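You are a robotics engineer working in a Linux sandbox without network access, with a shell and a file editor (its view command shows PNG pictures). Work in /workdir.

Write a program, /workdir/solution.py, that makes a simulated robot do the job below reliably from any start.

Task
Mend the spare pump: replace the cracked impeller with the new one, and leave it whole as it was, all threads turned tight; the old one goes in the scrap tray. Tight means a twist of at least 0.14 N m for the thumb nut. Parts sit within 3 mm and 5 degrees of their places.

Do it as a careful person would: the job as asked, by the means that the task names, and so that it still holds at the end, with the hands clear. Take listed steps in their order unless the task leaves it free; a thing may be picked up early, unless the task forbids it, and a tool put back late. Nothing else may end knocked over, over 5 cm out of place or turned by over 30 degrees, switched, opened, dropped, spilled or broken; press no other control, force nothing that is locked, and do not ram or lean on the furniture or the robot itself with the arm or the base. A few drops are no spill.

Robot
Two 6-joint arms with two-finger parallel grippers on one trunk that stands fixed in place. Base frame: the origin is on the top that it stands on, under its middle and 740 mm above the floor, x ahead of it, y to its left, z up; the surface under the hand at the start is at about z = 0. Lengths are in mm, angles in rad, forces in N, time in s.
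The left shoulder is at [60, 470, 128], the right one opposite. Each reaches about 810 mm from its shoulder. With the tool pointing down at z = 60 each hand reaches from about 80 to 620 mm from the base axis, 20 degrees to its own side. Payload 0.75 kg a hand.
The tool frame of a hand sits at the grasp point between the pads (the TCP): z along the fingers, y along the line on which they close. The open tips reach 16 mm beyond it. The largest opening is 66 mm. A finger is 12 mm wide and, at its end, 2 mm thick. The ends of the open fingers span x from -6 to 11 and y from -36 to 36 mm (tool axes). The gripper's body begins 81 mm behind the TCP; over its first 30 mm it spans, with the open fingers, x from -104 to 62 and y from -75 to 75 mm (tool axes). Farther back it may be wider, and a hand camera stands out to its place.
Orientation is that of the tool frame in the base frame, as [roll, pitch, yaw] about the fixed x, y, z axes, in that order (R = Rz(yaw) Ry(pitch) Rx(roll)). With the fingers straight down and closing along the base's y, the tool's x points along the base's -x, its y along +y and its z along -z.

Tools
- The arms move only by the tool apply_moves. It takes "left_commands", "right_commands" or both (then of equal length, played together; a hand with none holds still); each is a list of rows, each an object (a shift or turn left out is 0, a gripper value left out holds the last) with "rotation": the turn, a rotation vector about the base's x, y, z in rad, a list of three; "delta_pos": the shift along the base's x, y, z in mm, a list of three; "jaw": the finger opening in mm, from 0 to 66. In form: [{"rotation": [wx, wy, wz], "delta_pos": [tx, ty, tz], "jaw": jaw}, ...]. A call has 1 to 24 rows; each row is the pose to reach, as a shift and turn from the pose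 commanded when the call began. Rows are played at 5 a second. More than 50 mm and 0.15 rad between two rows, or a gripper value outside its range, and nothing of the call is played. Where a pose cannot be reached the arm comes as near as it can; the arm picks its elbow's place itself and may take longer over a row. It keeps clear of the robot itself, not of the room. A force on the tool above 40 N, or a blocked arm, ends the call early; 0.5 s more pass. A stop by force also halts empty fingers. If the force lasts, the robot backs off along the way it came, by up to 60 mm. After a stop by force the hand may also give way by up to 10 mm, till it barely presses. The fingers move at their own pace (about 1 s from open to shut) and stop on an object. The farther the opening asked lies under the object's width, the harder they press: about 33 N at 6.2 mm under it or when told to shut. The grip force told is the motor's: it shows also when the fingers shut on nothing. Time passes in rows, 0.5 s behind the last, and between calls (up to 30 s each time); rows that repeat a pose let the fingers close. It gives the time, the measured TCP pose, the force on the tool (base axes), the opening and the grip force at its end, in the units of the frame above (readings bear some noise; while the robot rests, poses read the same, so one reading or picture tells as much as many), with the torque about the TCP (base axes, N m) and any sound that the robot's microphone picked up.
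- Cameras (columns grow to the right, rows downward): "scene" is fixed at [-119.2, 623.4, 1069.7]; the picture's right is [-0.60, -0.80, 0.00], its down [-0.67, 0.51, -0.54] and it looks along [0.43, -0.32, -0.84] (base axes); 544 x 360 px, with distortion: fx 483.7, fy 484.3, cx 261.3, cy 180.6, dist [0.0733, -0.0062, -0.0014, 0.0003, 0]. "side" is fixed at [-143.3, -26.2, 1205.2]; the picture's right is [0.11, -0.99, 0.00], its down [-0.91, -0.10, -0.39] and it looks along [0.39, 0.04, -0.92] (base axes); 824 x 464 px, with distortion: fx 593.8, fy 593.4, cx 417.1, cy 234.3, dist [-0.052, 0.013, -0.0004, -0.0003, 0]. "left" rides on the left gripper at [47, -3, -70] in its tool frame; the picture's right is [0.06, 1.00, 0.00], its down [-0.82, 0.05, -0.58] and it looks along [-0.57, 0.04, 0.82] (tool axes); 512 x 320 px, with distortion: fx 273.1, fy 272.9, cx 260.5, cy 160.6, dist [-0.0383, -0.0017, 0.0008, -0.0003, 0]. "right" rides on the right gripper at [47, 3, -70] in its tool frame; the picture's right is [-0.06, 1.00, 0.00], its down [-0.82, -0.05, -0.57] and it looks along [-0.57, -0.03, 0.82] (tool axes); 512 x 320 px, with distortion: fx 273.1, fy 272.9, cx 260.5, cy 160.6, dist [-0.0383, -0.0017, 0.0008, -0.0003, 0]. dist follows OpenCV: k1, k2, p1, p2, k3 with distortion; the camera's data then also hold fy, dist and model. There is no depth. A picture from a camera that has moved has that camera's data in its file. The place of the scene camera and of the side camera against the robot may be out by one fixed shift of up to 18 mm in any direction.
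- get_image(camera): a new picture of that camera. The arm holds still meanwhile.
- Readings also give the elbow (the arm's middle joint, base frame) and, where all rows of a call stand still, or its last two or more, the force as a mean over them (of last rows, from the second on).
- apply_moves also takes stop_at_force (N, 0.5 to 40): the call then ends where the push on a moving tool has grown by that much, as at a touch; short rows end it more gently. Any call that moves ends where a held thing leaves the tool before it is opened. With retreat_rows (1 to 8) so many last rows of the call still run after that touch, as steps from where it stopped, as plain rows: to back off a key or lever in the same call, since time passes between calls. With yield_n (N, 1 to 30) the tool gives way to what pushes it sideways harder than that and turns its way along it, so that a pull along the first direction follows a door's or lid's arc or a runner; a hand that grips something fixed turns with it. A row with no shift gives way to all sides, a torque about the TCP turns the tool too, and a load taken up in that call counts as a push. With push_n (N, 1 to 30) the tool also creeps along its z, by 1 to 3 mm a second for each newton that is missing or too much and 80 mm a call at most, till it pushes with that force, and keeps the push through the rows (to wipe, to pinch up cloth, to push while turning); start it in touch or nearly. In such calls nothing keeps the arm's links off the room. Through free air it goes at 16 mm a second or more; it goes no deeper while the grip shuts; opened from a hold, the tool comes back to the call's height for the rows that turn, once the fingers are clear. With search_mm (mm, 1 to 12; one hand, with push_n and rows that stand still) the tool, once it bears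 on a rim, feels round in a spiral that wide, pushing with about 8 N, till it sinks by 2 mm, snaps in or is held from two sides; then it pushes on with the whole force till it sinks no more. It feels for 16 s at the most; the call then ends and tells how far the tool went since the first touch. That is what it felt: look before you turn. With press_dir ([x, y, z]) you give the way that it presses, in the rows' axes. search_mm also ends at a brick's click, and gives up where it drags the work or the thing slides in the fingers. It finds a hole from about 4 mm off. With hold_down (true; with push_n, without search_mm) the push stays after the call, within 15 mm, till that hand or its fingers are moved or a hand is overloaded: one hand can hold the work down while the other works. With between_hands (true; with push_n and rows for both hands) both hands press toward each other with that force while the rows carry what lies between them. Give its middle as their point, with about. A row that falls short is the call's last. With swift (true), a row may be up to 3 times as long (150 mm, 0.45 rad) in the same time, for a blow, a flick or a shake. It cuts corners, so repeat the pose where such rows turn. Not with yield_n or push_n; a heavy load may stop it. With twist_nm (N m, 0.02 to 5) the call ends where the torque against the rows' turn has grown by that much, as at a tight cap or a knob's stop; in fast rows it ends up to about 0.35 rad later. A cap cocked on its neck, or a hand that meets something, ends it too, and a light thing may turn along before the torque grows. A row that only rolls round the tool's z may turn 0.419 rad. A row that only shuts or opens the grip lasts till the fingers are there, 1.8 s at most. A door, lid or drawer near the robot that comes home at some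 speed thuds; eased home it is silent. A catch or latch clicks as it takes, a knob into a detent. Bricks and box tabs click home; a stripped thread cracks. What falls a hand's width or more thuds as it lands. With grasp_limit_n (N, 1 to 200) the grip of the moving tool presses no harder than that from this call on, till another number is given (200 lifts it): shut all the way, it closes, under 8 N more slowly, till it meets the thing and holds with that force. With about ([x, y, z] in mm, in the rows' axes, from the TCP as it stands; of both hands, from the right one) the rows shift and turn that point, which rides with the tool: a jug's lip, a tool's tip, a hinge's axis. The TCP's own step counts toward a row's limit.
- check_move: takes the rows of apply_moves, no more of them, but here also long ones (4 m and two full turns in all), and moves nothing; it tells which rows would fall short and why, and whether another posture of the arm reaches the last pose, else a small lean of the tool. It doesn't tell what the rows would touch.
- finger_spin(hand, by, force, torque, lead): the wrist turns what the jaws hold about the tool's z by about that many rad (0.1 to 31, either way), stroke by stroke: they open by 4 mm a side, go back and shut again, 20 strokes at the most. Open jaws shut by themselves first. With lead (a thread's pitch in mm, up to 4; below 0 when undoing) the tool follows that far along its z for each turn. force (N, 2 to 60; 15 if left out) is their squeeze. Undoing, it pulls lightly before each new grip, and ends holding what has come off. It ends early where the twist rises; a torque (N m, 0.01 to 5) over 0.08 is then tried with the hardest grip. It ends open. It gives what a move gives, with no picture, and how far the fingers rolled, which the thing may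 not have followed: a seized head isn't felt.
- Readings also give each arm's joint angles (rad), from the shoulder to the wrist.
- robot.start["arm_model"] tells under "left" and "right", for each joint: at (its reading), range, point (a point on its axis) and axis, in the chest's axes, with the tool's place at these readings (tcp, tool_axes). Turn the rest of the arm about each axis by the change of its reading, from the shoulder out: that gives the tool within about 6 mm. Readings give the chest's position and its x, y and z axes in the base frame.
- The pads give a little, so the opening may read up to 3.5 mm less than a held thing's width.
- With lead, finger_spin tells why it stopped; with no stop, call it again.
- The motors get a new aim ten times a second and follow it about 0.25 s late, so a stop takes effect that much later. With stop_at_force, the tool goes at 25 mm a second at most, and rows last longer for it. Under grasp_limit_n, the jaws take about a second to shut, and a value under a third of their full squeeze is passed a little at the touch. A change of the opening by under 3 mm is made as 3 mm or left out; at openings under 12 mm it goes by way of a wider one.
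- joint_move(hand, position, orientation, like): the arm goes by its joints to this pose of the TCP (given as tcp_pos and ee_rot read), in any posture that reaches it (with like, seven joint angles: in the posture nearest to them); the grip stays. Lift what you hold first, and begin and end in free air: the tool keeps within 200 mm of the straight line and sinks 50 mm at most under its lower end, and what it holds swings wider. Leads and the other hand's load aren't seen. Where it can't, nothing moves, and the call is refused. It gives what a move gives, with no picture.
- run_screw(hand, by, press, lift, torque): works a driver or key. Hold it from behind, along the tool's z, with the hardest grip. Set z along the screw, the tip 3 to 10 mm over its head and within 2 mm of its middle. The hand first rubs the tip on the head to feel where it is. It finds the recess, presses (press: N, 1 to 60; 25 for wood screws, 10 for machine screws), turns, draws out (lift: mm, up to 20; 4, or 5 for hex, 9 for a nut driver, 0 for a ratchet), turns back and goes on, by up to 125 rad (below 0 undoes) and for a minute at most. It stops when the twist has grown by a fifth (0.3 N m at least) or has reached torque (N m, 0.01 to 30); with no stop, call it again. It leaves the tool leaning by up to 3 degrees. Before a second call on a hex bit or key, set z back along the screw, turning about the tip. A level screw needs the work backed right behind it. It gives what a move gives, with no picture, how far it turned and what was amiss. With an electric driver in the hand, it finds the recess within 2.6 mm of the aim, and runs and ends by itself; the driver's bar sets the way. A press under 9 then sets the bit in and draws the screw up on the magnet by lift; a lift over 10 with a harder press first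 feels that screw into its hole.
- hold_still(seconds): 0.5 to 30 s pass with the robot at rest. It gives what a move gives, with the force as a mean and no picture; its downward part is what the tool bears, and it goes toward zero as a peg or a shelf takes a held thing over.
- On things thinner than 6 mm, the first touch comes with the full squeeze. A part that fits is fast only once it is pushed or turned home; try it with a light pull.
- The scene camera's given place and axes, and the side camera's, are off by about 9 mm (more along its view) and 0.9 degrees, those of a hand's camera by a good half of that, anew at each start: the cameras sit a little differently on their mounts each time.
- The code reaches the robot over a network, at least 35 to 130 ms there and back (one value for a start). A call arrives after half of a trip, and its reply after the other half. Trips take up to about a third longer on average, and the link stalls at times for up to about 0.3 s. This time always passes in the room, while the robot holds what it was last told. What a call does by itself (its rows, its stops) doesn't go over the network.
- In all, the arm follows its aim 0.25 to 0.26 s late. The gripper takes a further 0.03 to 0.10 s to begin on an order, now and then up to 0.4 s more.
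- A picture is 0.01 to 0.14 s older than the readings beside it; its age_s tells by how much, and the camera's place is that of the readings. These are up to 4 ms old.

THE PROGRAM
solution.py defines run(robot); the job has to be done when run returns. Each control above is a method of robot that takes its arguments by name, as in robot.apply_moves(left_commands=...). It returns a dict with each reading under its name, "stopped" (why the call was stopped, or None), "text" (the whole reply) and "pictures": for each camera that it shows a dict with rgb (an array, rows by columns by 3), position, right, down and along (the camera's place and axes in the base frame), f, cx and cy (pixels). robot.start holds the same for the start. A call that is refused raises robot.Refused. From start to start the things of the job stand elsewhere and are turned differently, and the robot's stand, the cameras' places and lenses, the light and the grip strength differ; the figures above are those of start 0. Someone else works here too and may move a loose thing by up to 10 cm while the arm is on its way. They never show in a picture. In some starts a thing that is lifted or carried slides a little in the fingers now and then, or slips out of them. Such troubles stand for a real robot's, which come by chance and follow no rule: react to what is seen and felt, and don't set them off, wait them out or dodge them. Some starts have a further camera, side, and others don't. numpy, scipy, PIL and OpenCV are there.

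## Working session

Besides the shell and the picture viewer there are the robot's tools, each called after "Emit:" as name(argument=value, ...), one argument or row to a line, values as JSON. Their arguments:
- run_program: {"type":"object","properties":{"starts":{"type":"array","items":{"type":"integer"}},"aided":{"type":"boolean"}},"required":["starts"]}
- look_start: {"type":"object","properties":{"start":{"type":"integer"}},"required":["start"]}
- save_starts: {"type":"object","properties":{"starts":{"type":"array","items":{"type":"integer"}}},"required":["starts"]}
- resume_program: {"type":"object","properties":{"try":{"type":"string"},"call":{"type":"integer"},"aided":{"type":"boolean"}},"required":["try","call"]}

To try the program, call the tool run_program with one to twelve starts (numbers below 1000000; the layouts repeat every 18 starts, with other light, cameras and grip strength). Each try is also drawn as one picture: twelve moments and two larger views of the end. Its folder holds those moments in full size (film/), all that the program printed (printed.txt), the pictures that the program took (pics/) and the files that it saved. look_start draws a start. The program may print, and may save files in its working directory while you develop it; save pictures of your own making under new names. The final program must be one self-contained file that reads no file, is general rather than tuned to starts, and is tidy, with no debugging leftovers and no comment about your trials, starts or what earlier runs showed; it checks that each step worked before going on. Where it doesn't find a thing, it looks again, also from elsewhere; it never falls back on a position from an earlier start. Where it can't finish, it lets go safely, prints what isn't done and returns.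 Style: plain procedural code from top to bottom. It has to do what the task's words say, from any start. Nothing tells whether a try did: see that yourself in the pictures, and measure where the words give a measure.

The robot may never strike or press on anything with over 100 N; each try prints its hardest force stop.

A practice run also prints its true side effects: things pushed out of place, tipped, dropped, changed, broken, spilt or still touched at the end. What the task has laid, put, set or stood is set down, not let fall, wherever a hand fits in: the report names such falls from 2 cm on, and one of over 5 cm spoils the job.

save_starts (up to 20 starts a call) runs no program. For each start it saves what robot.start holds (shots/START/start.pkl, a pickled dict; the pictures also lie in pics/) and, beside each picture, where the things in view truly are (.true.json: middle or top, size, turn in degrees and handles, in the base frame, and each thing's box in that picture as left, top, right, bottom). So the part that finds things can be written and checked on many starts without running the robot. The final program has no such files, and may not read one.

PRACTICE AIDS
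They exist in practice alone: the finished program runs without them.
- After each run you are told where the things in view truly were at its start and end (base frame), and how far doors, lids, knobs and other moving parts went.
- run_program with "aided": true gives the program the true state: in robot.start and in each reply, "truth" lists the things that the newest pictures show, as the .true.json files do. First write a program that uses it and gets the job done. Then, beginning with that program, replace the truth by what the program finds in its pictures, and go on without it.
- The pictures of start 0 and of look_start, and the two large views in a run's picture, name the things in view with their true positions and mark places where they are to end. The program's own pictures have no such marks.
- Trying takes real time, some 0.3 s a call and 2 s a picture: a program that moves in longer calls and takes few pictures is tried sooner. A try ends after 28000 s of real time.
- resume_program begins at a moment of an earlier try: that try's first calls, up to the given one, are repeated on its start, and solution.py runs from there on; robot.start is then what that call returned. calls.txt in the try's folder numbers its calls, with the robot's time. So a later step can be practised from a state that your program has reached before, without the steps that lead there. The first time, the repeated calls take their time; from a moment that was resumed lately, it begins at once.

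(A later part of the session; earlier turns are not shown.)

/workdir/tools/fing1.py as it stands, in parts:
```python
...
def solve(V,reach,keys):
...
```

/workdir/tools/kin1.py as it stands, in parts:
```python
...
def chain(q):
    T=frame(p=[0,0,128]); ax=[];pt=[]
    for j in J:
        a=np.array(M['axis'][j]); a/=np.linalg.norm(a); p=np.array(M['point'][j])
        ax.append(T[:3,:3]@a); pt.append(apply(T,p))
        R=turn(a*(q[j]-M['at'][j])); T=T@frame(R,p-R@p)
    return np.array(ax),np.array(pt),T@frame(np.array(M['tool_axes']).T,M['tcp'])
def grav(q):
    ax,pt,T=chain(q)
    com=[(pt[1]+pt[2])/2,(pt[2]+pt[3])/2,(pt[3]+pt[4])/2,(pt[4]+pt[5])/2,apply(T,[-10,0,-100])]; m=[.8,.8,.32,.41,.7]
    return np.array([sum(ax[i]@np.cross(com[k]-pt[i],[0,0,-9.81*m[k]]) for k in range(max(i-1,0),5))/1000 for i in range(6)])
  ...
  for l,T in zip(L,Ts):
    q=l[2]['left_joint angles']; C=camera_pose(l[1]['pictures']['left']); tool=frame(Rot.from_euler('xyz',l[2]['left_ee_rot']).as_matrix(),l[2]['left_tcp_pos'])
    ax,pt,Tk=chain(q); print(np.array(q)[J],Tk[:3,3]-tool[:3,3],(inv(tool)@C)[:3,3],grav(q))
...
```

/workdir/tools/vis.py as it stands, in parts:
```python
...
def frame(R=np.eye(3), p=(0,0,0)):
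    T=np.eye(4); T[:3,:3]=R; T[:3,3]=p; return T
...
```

```bash
cd /workdir; export OMP_NUM_THREADS=1; cat > tools/fric.py <<'E'
import sys,pickle; sys.path.insert(0,'tools')
from vis import *
import kin1
from kin1 import chain,J,grav
def ik(T,q):
    q=np.array(q,float)
    for _ in range(8):
        ax,pt,F=chain(q); e=np.r_[T[:3,3]-F[:3,3],Rot.from_matrix(T[:3,:3]@F[:3,:3].T).as_rotvec()]
        q[J]+=np.linalg.solve(np.r_[np.cross(ax,F[:3,3]-pt).T,ax.T],e)
    return q
try:
    import matplotlib; matplotlib.use('Agg'); import matplotlib.pyplot as plt
except Exception as e: plt=None; print(e)
for st in(0,3):
    out,AM=pickle.load(open(f'runs/005_start{st}/log.pkl','rb')); kin1.M=AM['left']
    C=[];Q=[]
    for p,R,r in out:
        q=np.array(r['left_joint angles']); C.append(ik(frame(R,p),q)[J]); Q.append(q[J])
    C=np.array(C)*1000;Q=np.array(Q)*1000
    np.set_printoptions(precision=0)
    if st==0:
      for k in list(range(1,10))+list(range(17,46)): print(k,'dc',C[k]-C[k-1],'dq',Q[k]-Q[k-1],'c-q',C[k]-Q[k],np.round(np.array(out[k][2]['left_tcp_pos'])-out[k][0],1).tolist())
    np.set_printoptions(precision=1)
    for seg in(slice(2,46),slice(47,91),slice(92,136)):
        d=(C-Q)[seg]; dq=(Q[1:]-Q[:-1])[seg.start-1:seg.stop-1]
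        print(st,[(np.median(d[dq[:,j]>3,j]).round(1),np.median(d[dq[:,j]<-3,j]).round(1),d[dq[:,j]>3,j].std().round(1)) for j in range(6)].__repr__().replace('np.float64',''))
E
python3 tools/fric.py
```

```text
No module named 'matplotlib'
1 dc [ 692.  100.  136.   -3. -248.  691.] dq [ 698.   94.  136.   -8. -243.  695.] c-q [-6.  6. -0.  6. -5. -5.] [-1.6, 1.0, 1.7]
2 dc [ 11.  -1. -16. -20.   8.  26.] dq [ 13.   0.  -1. -25.  -1.  29.] c-q [ -7.   5. -15.  11.   5.  -8.] [-1.8, 2.0, -3.0]
3 dc [ 0. -0.  0. -0.  0.  0.] dq [ 0.  2. -2.  0.  1.  0.] c-q [ -7.   3. -13.  11.   4.  -8.] [-1.5, 1.8, -2.5]
4 dc [-57. -35.  74.  31. -86. -71.] dq [-53. -19.  59.  28. -75. -64.] c-q [-11. -13.   2.  14.  -8. -15.] [-1.2, -1.0, -3.6]
5 dc [ 98. -16.  31. -14.   4.  85.] dq [ 96. -21.  35. -10.  -5.  77.] c-q [-9. -8. -2. 10.  1. -8.] [-0.9, -1.2, -2.6]
6 dc [-43.  55. -89. -50. 100. -16.] dq [-43.  43. -79. -44.  98. -16.] c-q [ -9.   4. -11.   4.   3.  -8.] [-2.8, 0.4, -2.1]
7 dc [-33. -18.  35.  60. -88. -38.] dq [-28.  -1.  20.  47. -77. -30.] c-q [-14. -13.   4.  17.  -8. -16.] [-0.9, -1.2, -2.9]
8 dc [ 49.  19. -37. -12.  81.  55.] dq [ 43.   1. -25.  -5.  73.  44.] c-q [-8.  5. -8. 10.  0. -5.] [-1.3, 1.5, -0.6]
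9 dc [ 34.   5. -29. -69.  27.  78.] dq [ 30.   7. -24. -63.  23.  73.] c-q [ -4.   3. -12.   4.   5.   0.] [-1.4, 1.3, -2.1]
17 dc [ 0.  0. -0. -0.  0.  0.] dq [ 0.  0. -4. -2.  2.  2.] c-q [-4.  5. -9.  9.  6. -2.] [-0.2, 1.6, -1.1]
18 dc [ -6. -19.  37.  -2.  -7. -36.] dq [ -2.   0.  21.  -2.   1. -28.] c-q [ -7. -14.   7.   9.  -2. -10.] [0.7, -2.3, -2.7]
19 dc [ 30.  17. -22. -21.  26.  72.] dq [ 24.   0.  -9. -19.  23.  61.] c-q [-1.  3. -6.  7.  1.  1.] [-0.3, 1.7, -1.2]
20 dc [-31. -13.  24.  30. -28. -41.] dq [-19.   0.   9.  21. -17. -24.] c-q [-12. -10.   9.  15. -10. -16.] [-0.1, -1.4, -0.5]
21 dc [  3.  16.  -8.   9. -14.   2.] dq [  0.   3.   0.   8. -13.  -2.] c-q [-10.   3.   0.  16. -10. -12.] [-1.4, 2.0, 1.6]
22 dc [ 15.  -4. -18. -16.  13.  10.] dq [ 7.  2. -9. -6.  6.  0.] c-q [-2. -3. -8.  6. -4. -2.] [-0.6, 2.0, -4.0]
23 dc [11. -9. 24. -4.  7.  4.] dq [12. -4. 14. -4.  3.  5.] c-q [-3. -7.  1.  6.  1. -3.] [0.8, -1.1, -2.1]
24 dc [ 0. -0.  0.  0.  0.  0.] dq [ 0.  0.  0. -2.  2.  2.] c-q [-3. -7.  1.  8. -1. -5.] [0.3, -0.3, -2.4]
25 dc [-20.  36. -59.   6.  39.  -5.] dq [-14.  23. -47.   4.  36.  -4.] c-q [ -9.   5. -11.  10.   2.  -6.] [-2.7, 1.0, -1.5]
26 dc [-13. -35.  52.   7. -52. -43.] dq [ -8. -14.  33.   2. -41. -36.] c-q [-15. -16.   8.  15.  -9. -13.] [-0.6, -1.9, -3.0]
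27 dc [ 29. -10.  17. -15. -10.  45.] dq [ 19. -14.  23. -11. -16.  38.] c-q [ -5. -11.   2.  11.  -3.  -6.] [0.9, -0.8, -3.3]
28 dc [-26.  32. -40.  12.  55. -13.] dq [-19.  16. -30.  14.  49. -10.] c-q [-12.   5.  -8.   9.   3. -10.] [-2.4, 0.2, -1.5]
29 dc [ 25. -26.  24.  -7. -15.  14.] dq [19. -4.  9. -7. -2.  8.] c-q [ -6. -17.   7.   9. -10.  -4.] [0.9, -1.0, -3.3]
30 dc [-0.  0.  7.  0. -7. -0.] dq [ 0. -3.  7.  0. -9.  2.] c-q [ -6. -14.   7.   9.  -8.  -6.] [0.7, -0.4, -2.8]
31 dc [-0.  0.  7.  0. -7. -0.] dq [ 0.  0.  7.  0. -5.  0.] c-q [ -6. -14.   6.   9. -10.  -6.] [0.3, -0.4, -2.7]
32 dc [-0.  0.  6.  0. -7. -0.] dq [ 0.  0.  3.  0. -7.  0.] c-q [ -6. -14.  10.   9.  -9.  -6.] [0.6, -0.9, -1.9]
33 dc [-0.  0.  6.  0. -7. -0.] dq [ 0.  0. 11.  0. -9.  0.] c-q [ -6. -13.   5.   9.  -7.  -6.] [0.4, -0.5, -2.5]
34 dc [-0.  0.  6.  0. -7. -0.] dq [ 0.  0.  3.  0. -5.  0.] c-q [ -6. -13.   8.   9.  -9.  -6.] [0.7, -0.7, -1.6]
35 dc [-0.  0.  6.  0. -7. -0.] dq [ 0. -2.  7.  0. -5.  0.] c-q [ -6. -11.   8.   9. -10.  -6.] [0.4, -0.1, -1.6]
36 dc [-0.  0.  6.  0. -7. -0.] dq [ 0.  0.  7.  0. -7.  0.] c-q [ -6. -11.   7.   9. -10.  -6.] [0.2, -0.2, -1.5]
37 dc [-0.  0.  6.  0. -7. -0.] dq [ 0.  0.  4.  0. -7.  0.] c-q [ -6. -10.   9.   9. -10.  -6.] [0.6, -0.5, -0.7]
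38 dc [ 0. -0. -6. -0.  7.  0.] dq [0. 0. 2. 0. 0. 0.] c-q [ -6. -11.   1.   9.  -3.  -6.] [0.5, -0.4, -2.8]
39 dc [ 0. -0. -6. -0.  7.  0.] dq [0. 0. 0. 0. 5. 0.] c-q [ -6. -11.  -5.   9.  -1.  -6.] [0.1, 0.5, -4.6]
40 dc [ 0. -0. -6. -0.  7.  0.] dq [ 0.  0. -2.  0.  7.  0.] c-q [ -6. -11. -10.   9.  -2.  -6.] [-0.6, 1.4, -6.0]
41 dc [ 0. -0. -6. -0.  7.  0.] dq [ 0.  0. -5.  0.  5.  0.] c-q [ -6. -11. -11.   9.  -0.  -6.] [-0.5, 1.4, -6.6]
42 dc [ 0. -0. -6. -0.  7.  0.] dq [ 0.  0. -7.  0.  6.  0.] c-q [ -6. -12. -10.   9.   1.  -6.] [-0.5, 1.0, -6.7]
43 dc [ 0. -0. -6. -0.  7.  0.] dq [ 0. -2. -9.  0.  8.  0.] c-q [ -6. -10.  -8.   9.  -1.  -6.] [-0.5, 0.8, -5.9]
44 dc [ 0. -0. -7. -0.  7.  0.] dq [ 0.  0. -5.  0.  6.  0.] c-q [ -6. -10.  -9.   9.  -0.  -6.] [-0.2, 0.7, -6.2]
45 dc [ 0. -0. -7. -0.  7.  0.] dq [ 0.  0. -9.  0.  8.  0.] c-q [ -6. -10.  -7.   9.  -1.  -6.] [-0.5, 0.5, -5.6]
0 [((-3.9), (-10.3), (2.4)), ((4.2), (-12.8), (0.9)), ((6.8), (-8.6), (3.1)), ((14.0), (7.0), (2.9)), ((0.5), (-8.8), (2.9)), ((-4.4), (-10.0), (3.0))]
0 [((-6.5), (-16.0), (3.5)), ((9.9), (-1.8), (2.2)), ((5.2), (-8.2), (2.2)), ((14.5), (7.5), (2.0)), ((-2.3), (-9.5), (2.8)), ((-5.1), (-16.3), (3.8))]
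0 [((-3.5), (-7.7), (0.9)), ((8.2), (-19.2), (2.8)), ((-1.7), (-19.8), (3.3)), ((13.3), (6.6), (2.7)), ((8.8), (-1.5), (2.7)), ((-3.8), (-10.5), (2.8))]
3 [((-3.1), (-7.2), (2.5)), ((4.8), (-16.3), (1.8)), ((3.7), (-11.9), (4.4)), ((11.3), (4.6), (1.6)), ((1.9), (-6.7), (2.7)), ((-2.9), (-7.0), (3.7))]
3 [((-5.1), (-10.7), (3.3)), ((9.3), (-5.5), (2.4)), ((5.9), (-10.4), (4.0)), ((10.5), (2.8), (2.1)), ((-0.5), (-9.5), (2.7)), ((-4.6), (-12.3), (3.0))]
3 [((-3.7), (-7.0), (1.4)), ((7.2), (-23.9), (2.6)), ((-3.2), (-20.6), (3.4)), ((13.0), (3.7), (3.4)), ((8.1), (-3.0), (3.5)), ((-4.3), (-10.4), (3.1))]
```

```bash
cd /workdir; export OMP_NUM_THREADS=1; cat >> tools/fric.py <<'E'
print('---')
for st in(0,3):
    out,AM=pickle.load(open(f'runs/005_start{st}/log.pkl','rb')); kin1.M=AM['left']
    C=[];Q=[];TAU=[];G=[]
    for p,R,r in out:
        q=np.array(r['left_joint angles']); C.append(ik(frame(R,p),q)[J]); Q.append(q[J])
        ax,pt,F=chain(q); TAU.append(np.cross(ax,F[:3,3]-pt)@np.array(r['left_force'])/1000+ax@np.array(r['left_ft_torque'])); G.append(grav(q))
    C=np.array(C)*1000;Q=np.array(Q)*1000;TAU=np.array(TAU)
    np.set_printoptions(precision=2)
    for j in range(6):
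        seg=np.zeros((len(C),3)); seg[:46,0]=1; seg[46:91,1]=1; seg[91:,2]=1
        A=np.c_[TAU[:,j],seg][2:]; y=(C-Q)[2:,j]; x=np.linalg.lstsq(A,y,rcond=None)[0]
        dq=Q[2:,j]-Q[1:-1,j]
        print(st,j,x,(y-A@x).std().round(2),'tau+',np.percentile(TAU[2:,j][dq>3],[10,50,90]),'tau-',np.percentile(TAU[2:,j][dq<-3],[10,50,90]))
E
python3 tools/fric.py | sed -n '/---/,$p'
```

```text
---
0 0 [ -6.79  -6.77 -11.    -6.03] 3.28 tau+ [-0.21 -0.07  0.06] tau- [-0.13  0.02  0.25]
0 1 [ 2.86 -7.06  3.2  -3.22] 7.9 tau+ [0.07 0.33 0.71] tau- [-0.26 -0.11  0.18]
0 2 [ -5.84  -2.75  -1.32 -11.44] 3.36 tau+ [-1.8  -1.37 -0.86] tau- [0.47 1.17 1.74]
0 3 [ 1.2   9.47  9.58 11.53] 3.28 tau+ [-0.12 -0.02  0.09] tau- [-0.08 -0.    0.09]
0 4 [ 5.17 -1.44 -5.33  3.37] 4.4 tau+ [-0.23  0.33  0.98] tau- [-1.11 -0.59  0.05]
0 5 [-4.6  -6.63 -9.64 -7.89] 3.96 tau+ [-0.04 -0.    0.01] tau- [-0.02  0.01  0.02]
3 0 [-3.46 -3.86 -7.09 -4.61] 2.61 tau+ [-0.25 -0.08  0.17] tau- [-0.17  0.03  0.23]
3 1 [-0.22 -8.46  0.79 -5.76] 8.7 tau+ [0.14 0.3  0.59] tau- [-0.25 -0.01  0.3 ]
3 2 [ -5.84  -5.1   -3.45 -10.86] 3.19 tau+ [-1.93 -1.39 -0.95] tau- [0.64 1.29 1.87]
3 3 [-3.86  5.97  5.48  9.34] 3.84 tau+ [-0.13 -0.05  0.12] tau- [-0.08 -0.    0.14]
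3 4 [ 4.33  0.13 -3.99  2.61] 4.47 tau+ [-0.35  0.35  1.09] tau- [-1.28 -0.63  0.2 ]
3 5 [-37.93  -4.5   -7.49  -6.66] 3.74 tau+ [-0.04 -0.01  0.01] tau- [-0.02  0.    0.03]
```

```bash
cd /workdir; export OMP_NUM_THREADS=1; cat >> tools/fric.py <<'E'
print('+++')
for st in(0,3):
    out,AM=pickle.load(open(f'runs/005_start{st}/log.pkl','rb')); kin1.M=AM['left']
    A=[];Y=[]
    for k,(p,R,r) in enumerate(out):
        if k<2: continue
        q=np.array(r['left_joint angles']); d=ik(frame(R,p),q)[J]-q[J]
        ax,pt,F=chain(q); Ji=inv(np.c_[np.cross(ax,F[:3,3]-pt)/1000,ax])
        seg=0 if k<46 else 1 if k<91 else 2
        B=np.zeros((6,18)); B[:,6*seg:6*seg+6]=np.eye(6)
        A.append(np.c_[Ji*d,B]); Y.append(np.r_[r['left_force'],r['left_ft_torque']])
    A=np.array(A);Y=np.array(Y)
    for sl in(slice(0,3),slice(3,6)):
        a=A[:,sl].reshape(-1,24); y=Y[:,sl].ravel(); x=np.linalg.lstsq(a,y,rcond=None)[0]
        print(x[:6],(y-a@x).reshape(-1,3).std(0),Y[:,sl].std(0))
    print(Y[28:44])
E
python3 tools/fric.py | sed -n '/+++/,$p'
```

```text
+++
[-11.14 -63.51 -66.91  72.52  -9.19   0.76] [0.87 1.1  0.84] [2.14 3.03 1.98]
[ -2.63   0.59  -6.91  -4.82 -11.78   0.28] [0.07 0.05 0.02] [0.12 0.09 0.02]
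[[ 2.1  -3.5   1.9   0.13  0.11 -0.02]
 [ 2.7  -4.6   2.    0.11  0.09  0.04]
 [ 3.1  -3.7   2.5   0.13  0.12  0.  ]
 [ 2.7  -3.8   2.1   0.14  0.08  0.01]
 [ 2.4  -3.6   2.4   0.13  0.05  0.03]
 [ 2.9  -3.5   2.3   0.11  0.09  0.01]
 [ 2.3  -3.5   1.6   0.14  0.11  0.04]
 [ 2.2  -2.8   2.2   0.06  0.1  -0.03]
 [ 1.6  -2.4  -0.8  -0.08 -0.02 -0.02]
 [-0.5  -0.2  -2.4  -0.14 -0.06  0.  ]
 [ 0.4  -0.5  -2.8  -0.12 -0.05  0.  ]
 [-0.5   0.   -2.7  -0.1  -0.09  0.01]
 [-0.3   0.4  -3.3  -0.12 -0.1  -0.02]
 [-0.3  -0.1  -1.9  -0.14 -0.05  0.  ]
 [ 0.2  -0.1  -2.1  -0.16 -0.09 -0.04]
 [-0.3   0.1  -3.1  -0.13 -0.08 -0.01]]
[-13.94 -65.39 -70.37 -97.9   -5.02   0.55] [0.84 1.09 0.85] [2.42 3.22 2.1 ]
[ -0.1    1.85  -6.48  -8.57 -13.33  -0.58] [0.07 0.05 0.02] [0.12 0.09 0.02]
[[ 4.   -3.6   2.3   0.12  0.12  0.  ]
 [ 3.4  -5.    0.8   0.12  0.09  0.  ]
 [ 3.7  -3.2   1.7   0.08  0.14  0.03]
 [ 4.2  -3.8   2.5   0.08  0.12 -0.01]
 [ 3.2  -4.3   2.5   0.09  0.15  0.  ]
 [ 2.9  -4.2   1.4   0.09  0.13  0.  ]
 [ 2.7  -3.    1.6   0.08  0.16  0.01]
 [ 3.   -4.    1.5   0.09  0.11 -0.03]
 [ 1.1  -1.8  -1.8  -0.13 -0.05 -0.04]
 [ 1.2  -1.1  -2.8  -0.13 -0.03 -0.01]
 [ 0.1   0.1  -2.8  -0.13 -0.04 -0.03]
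 [-0.3   0.   -4.   -0.14 -0.03  0.  ]
 [ 0.5  -1.5  -3.   -0.18 -0.03 -0.05]
 [-0.1   0.7  -2.8  -0.14 -0.03  0.01]
 [-0.3   0.6  -3.3  -0.13 -0.08  0.  ]
 [ 0.7  -0.3  -3.   -0.17 -0.02  0.  ]]
```

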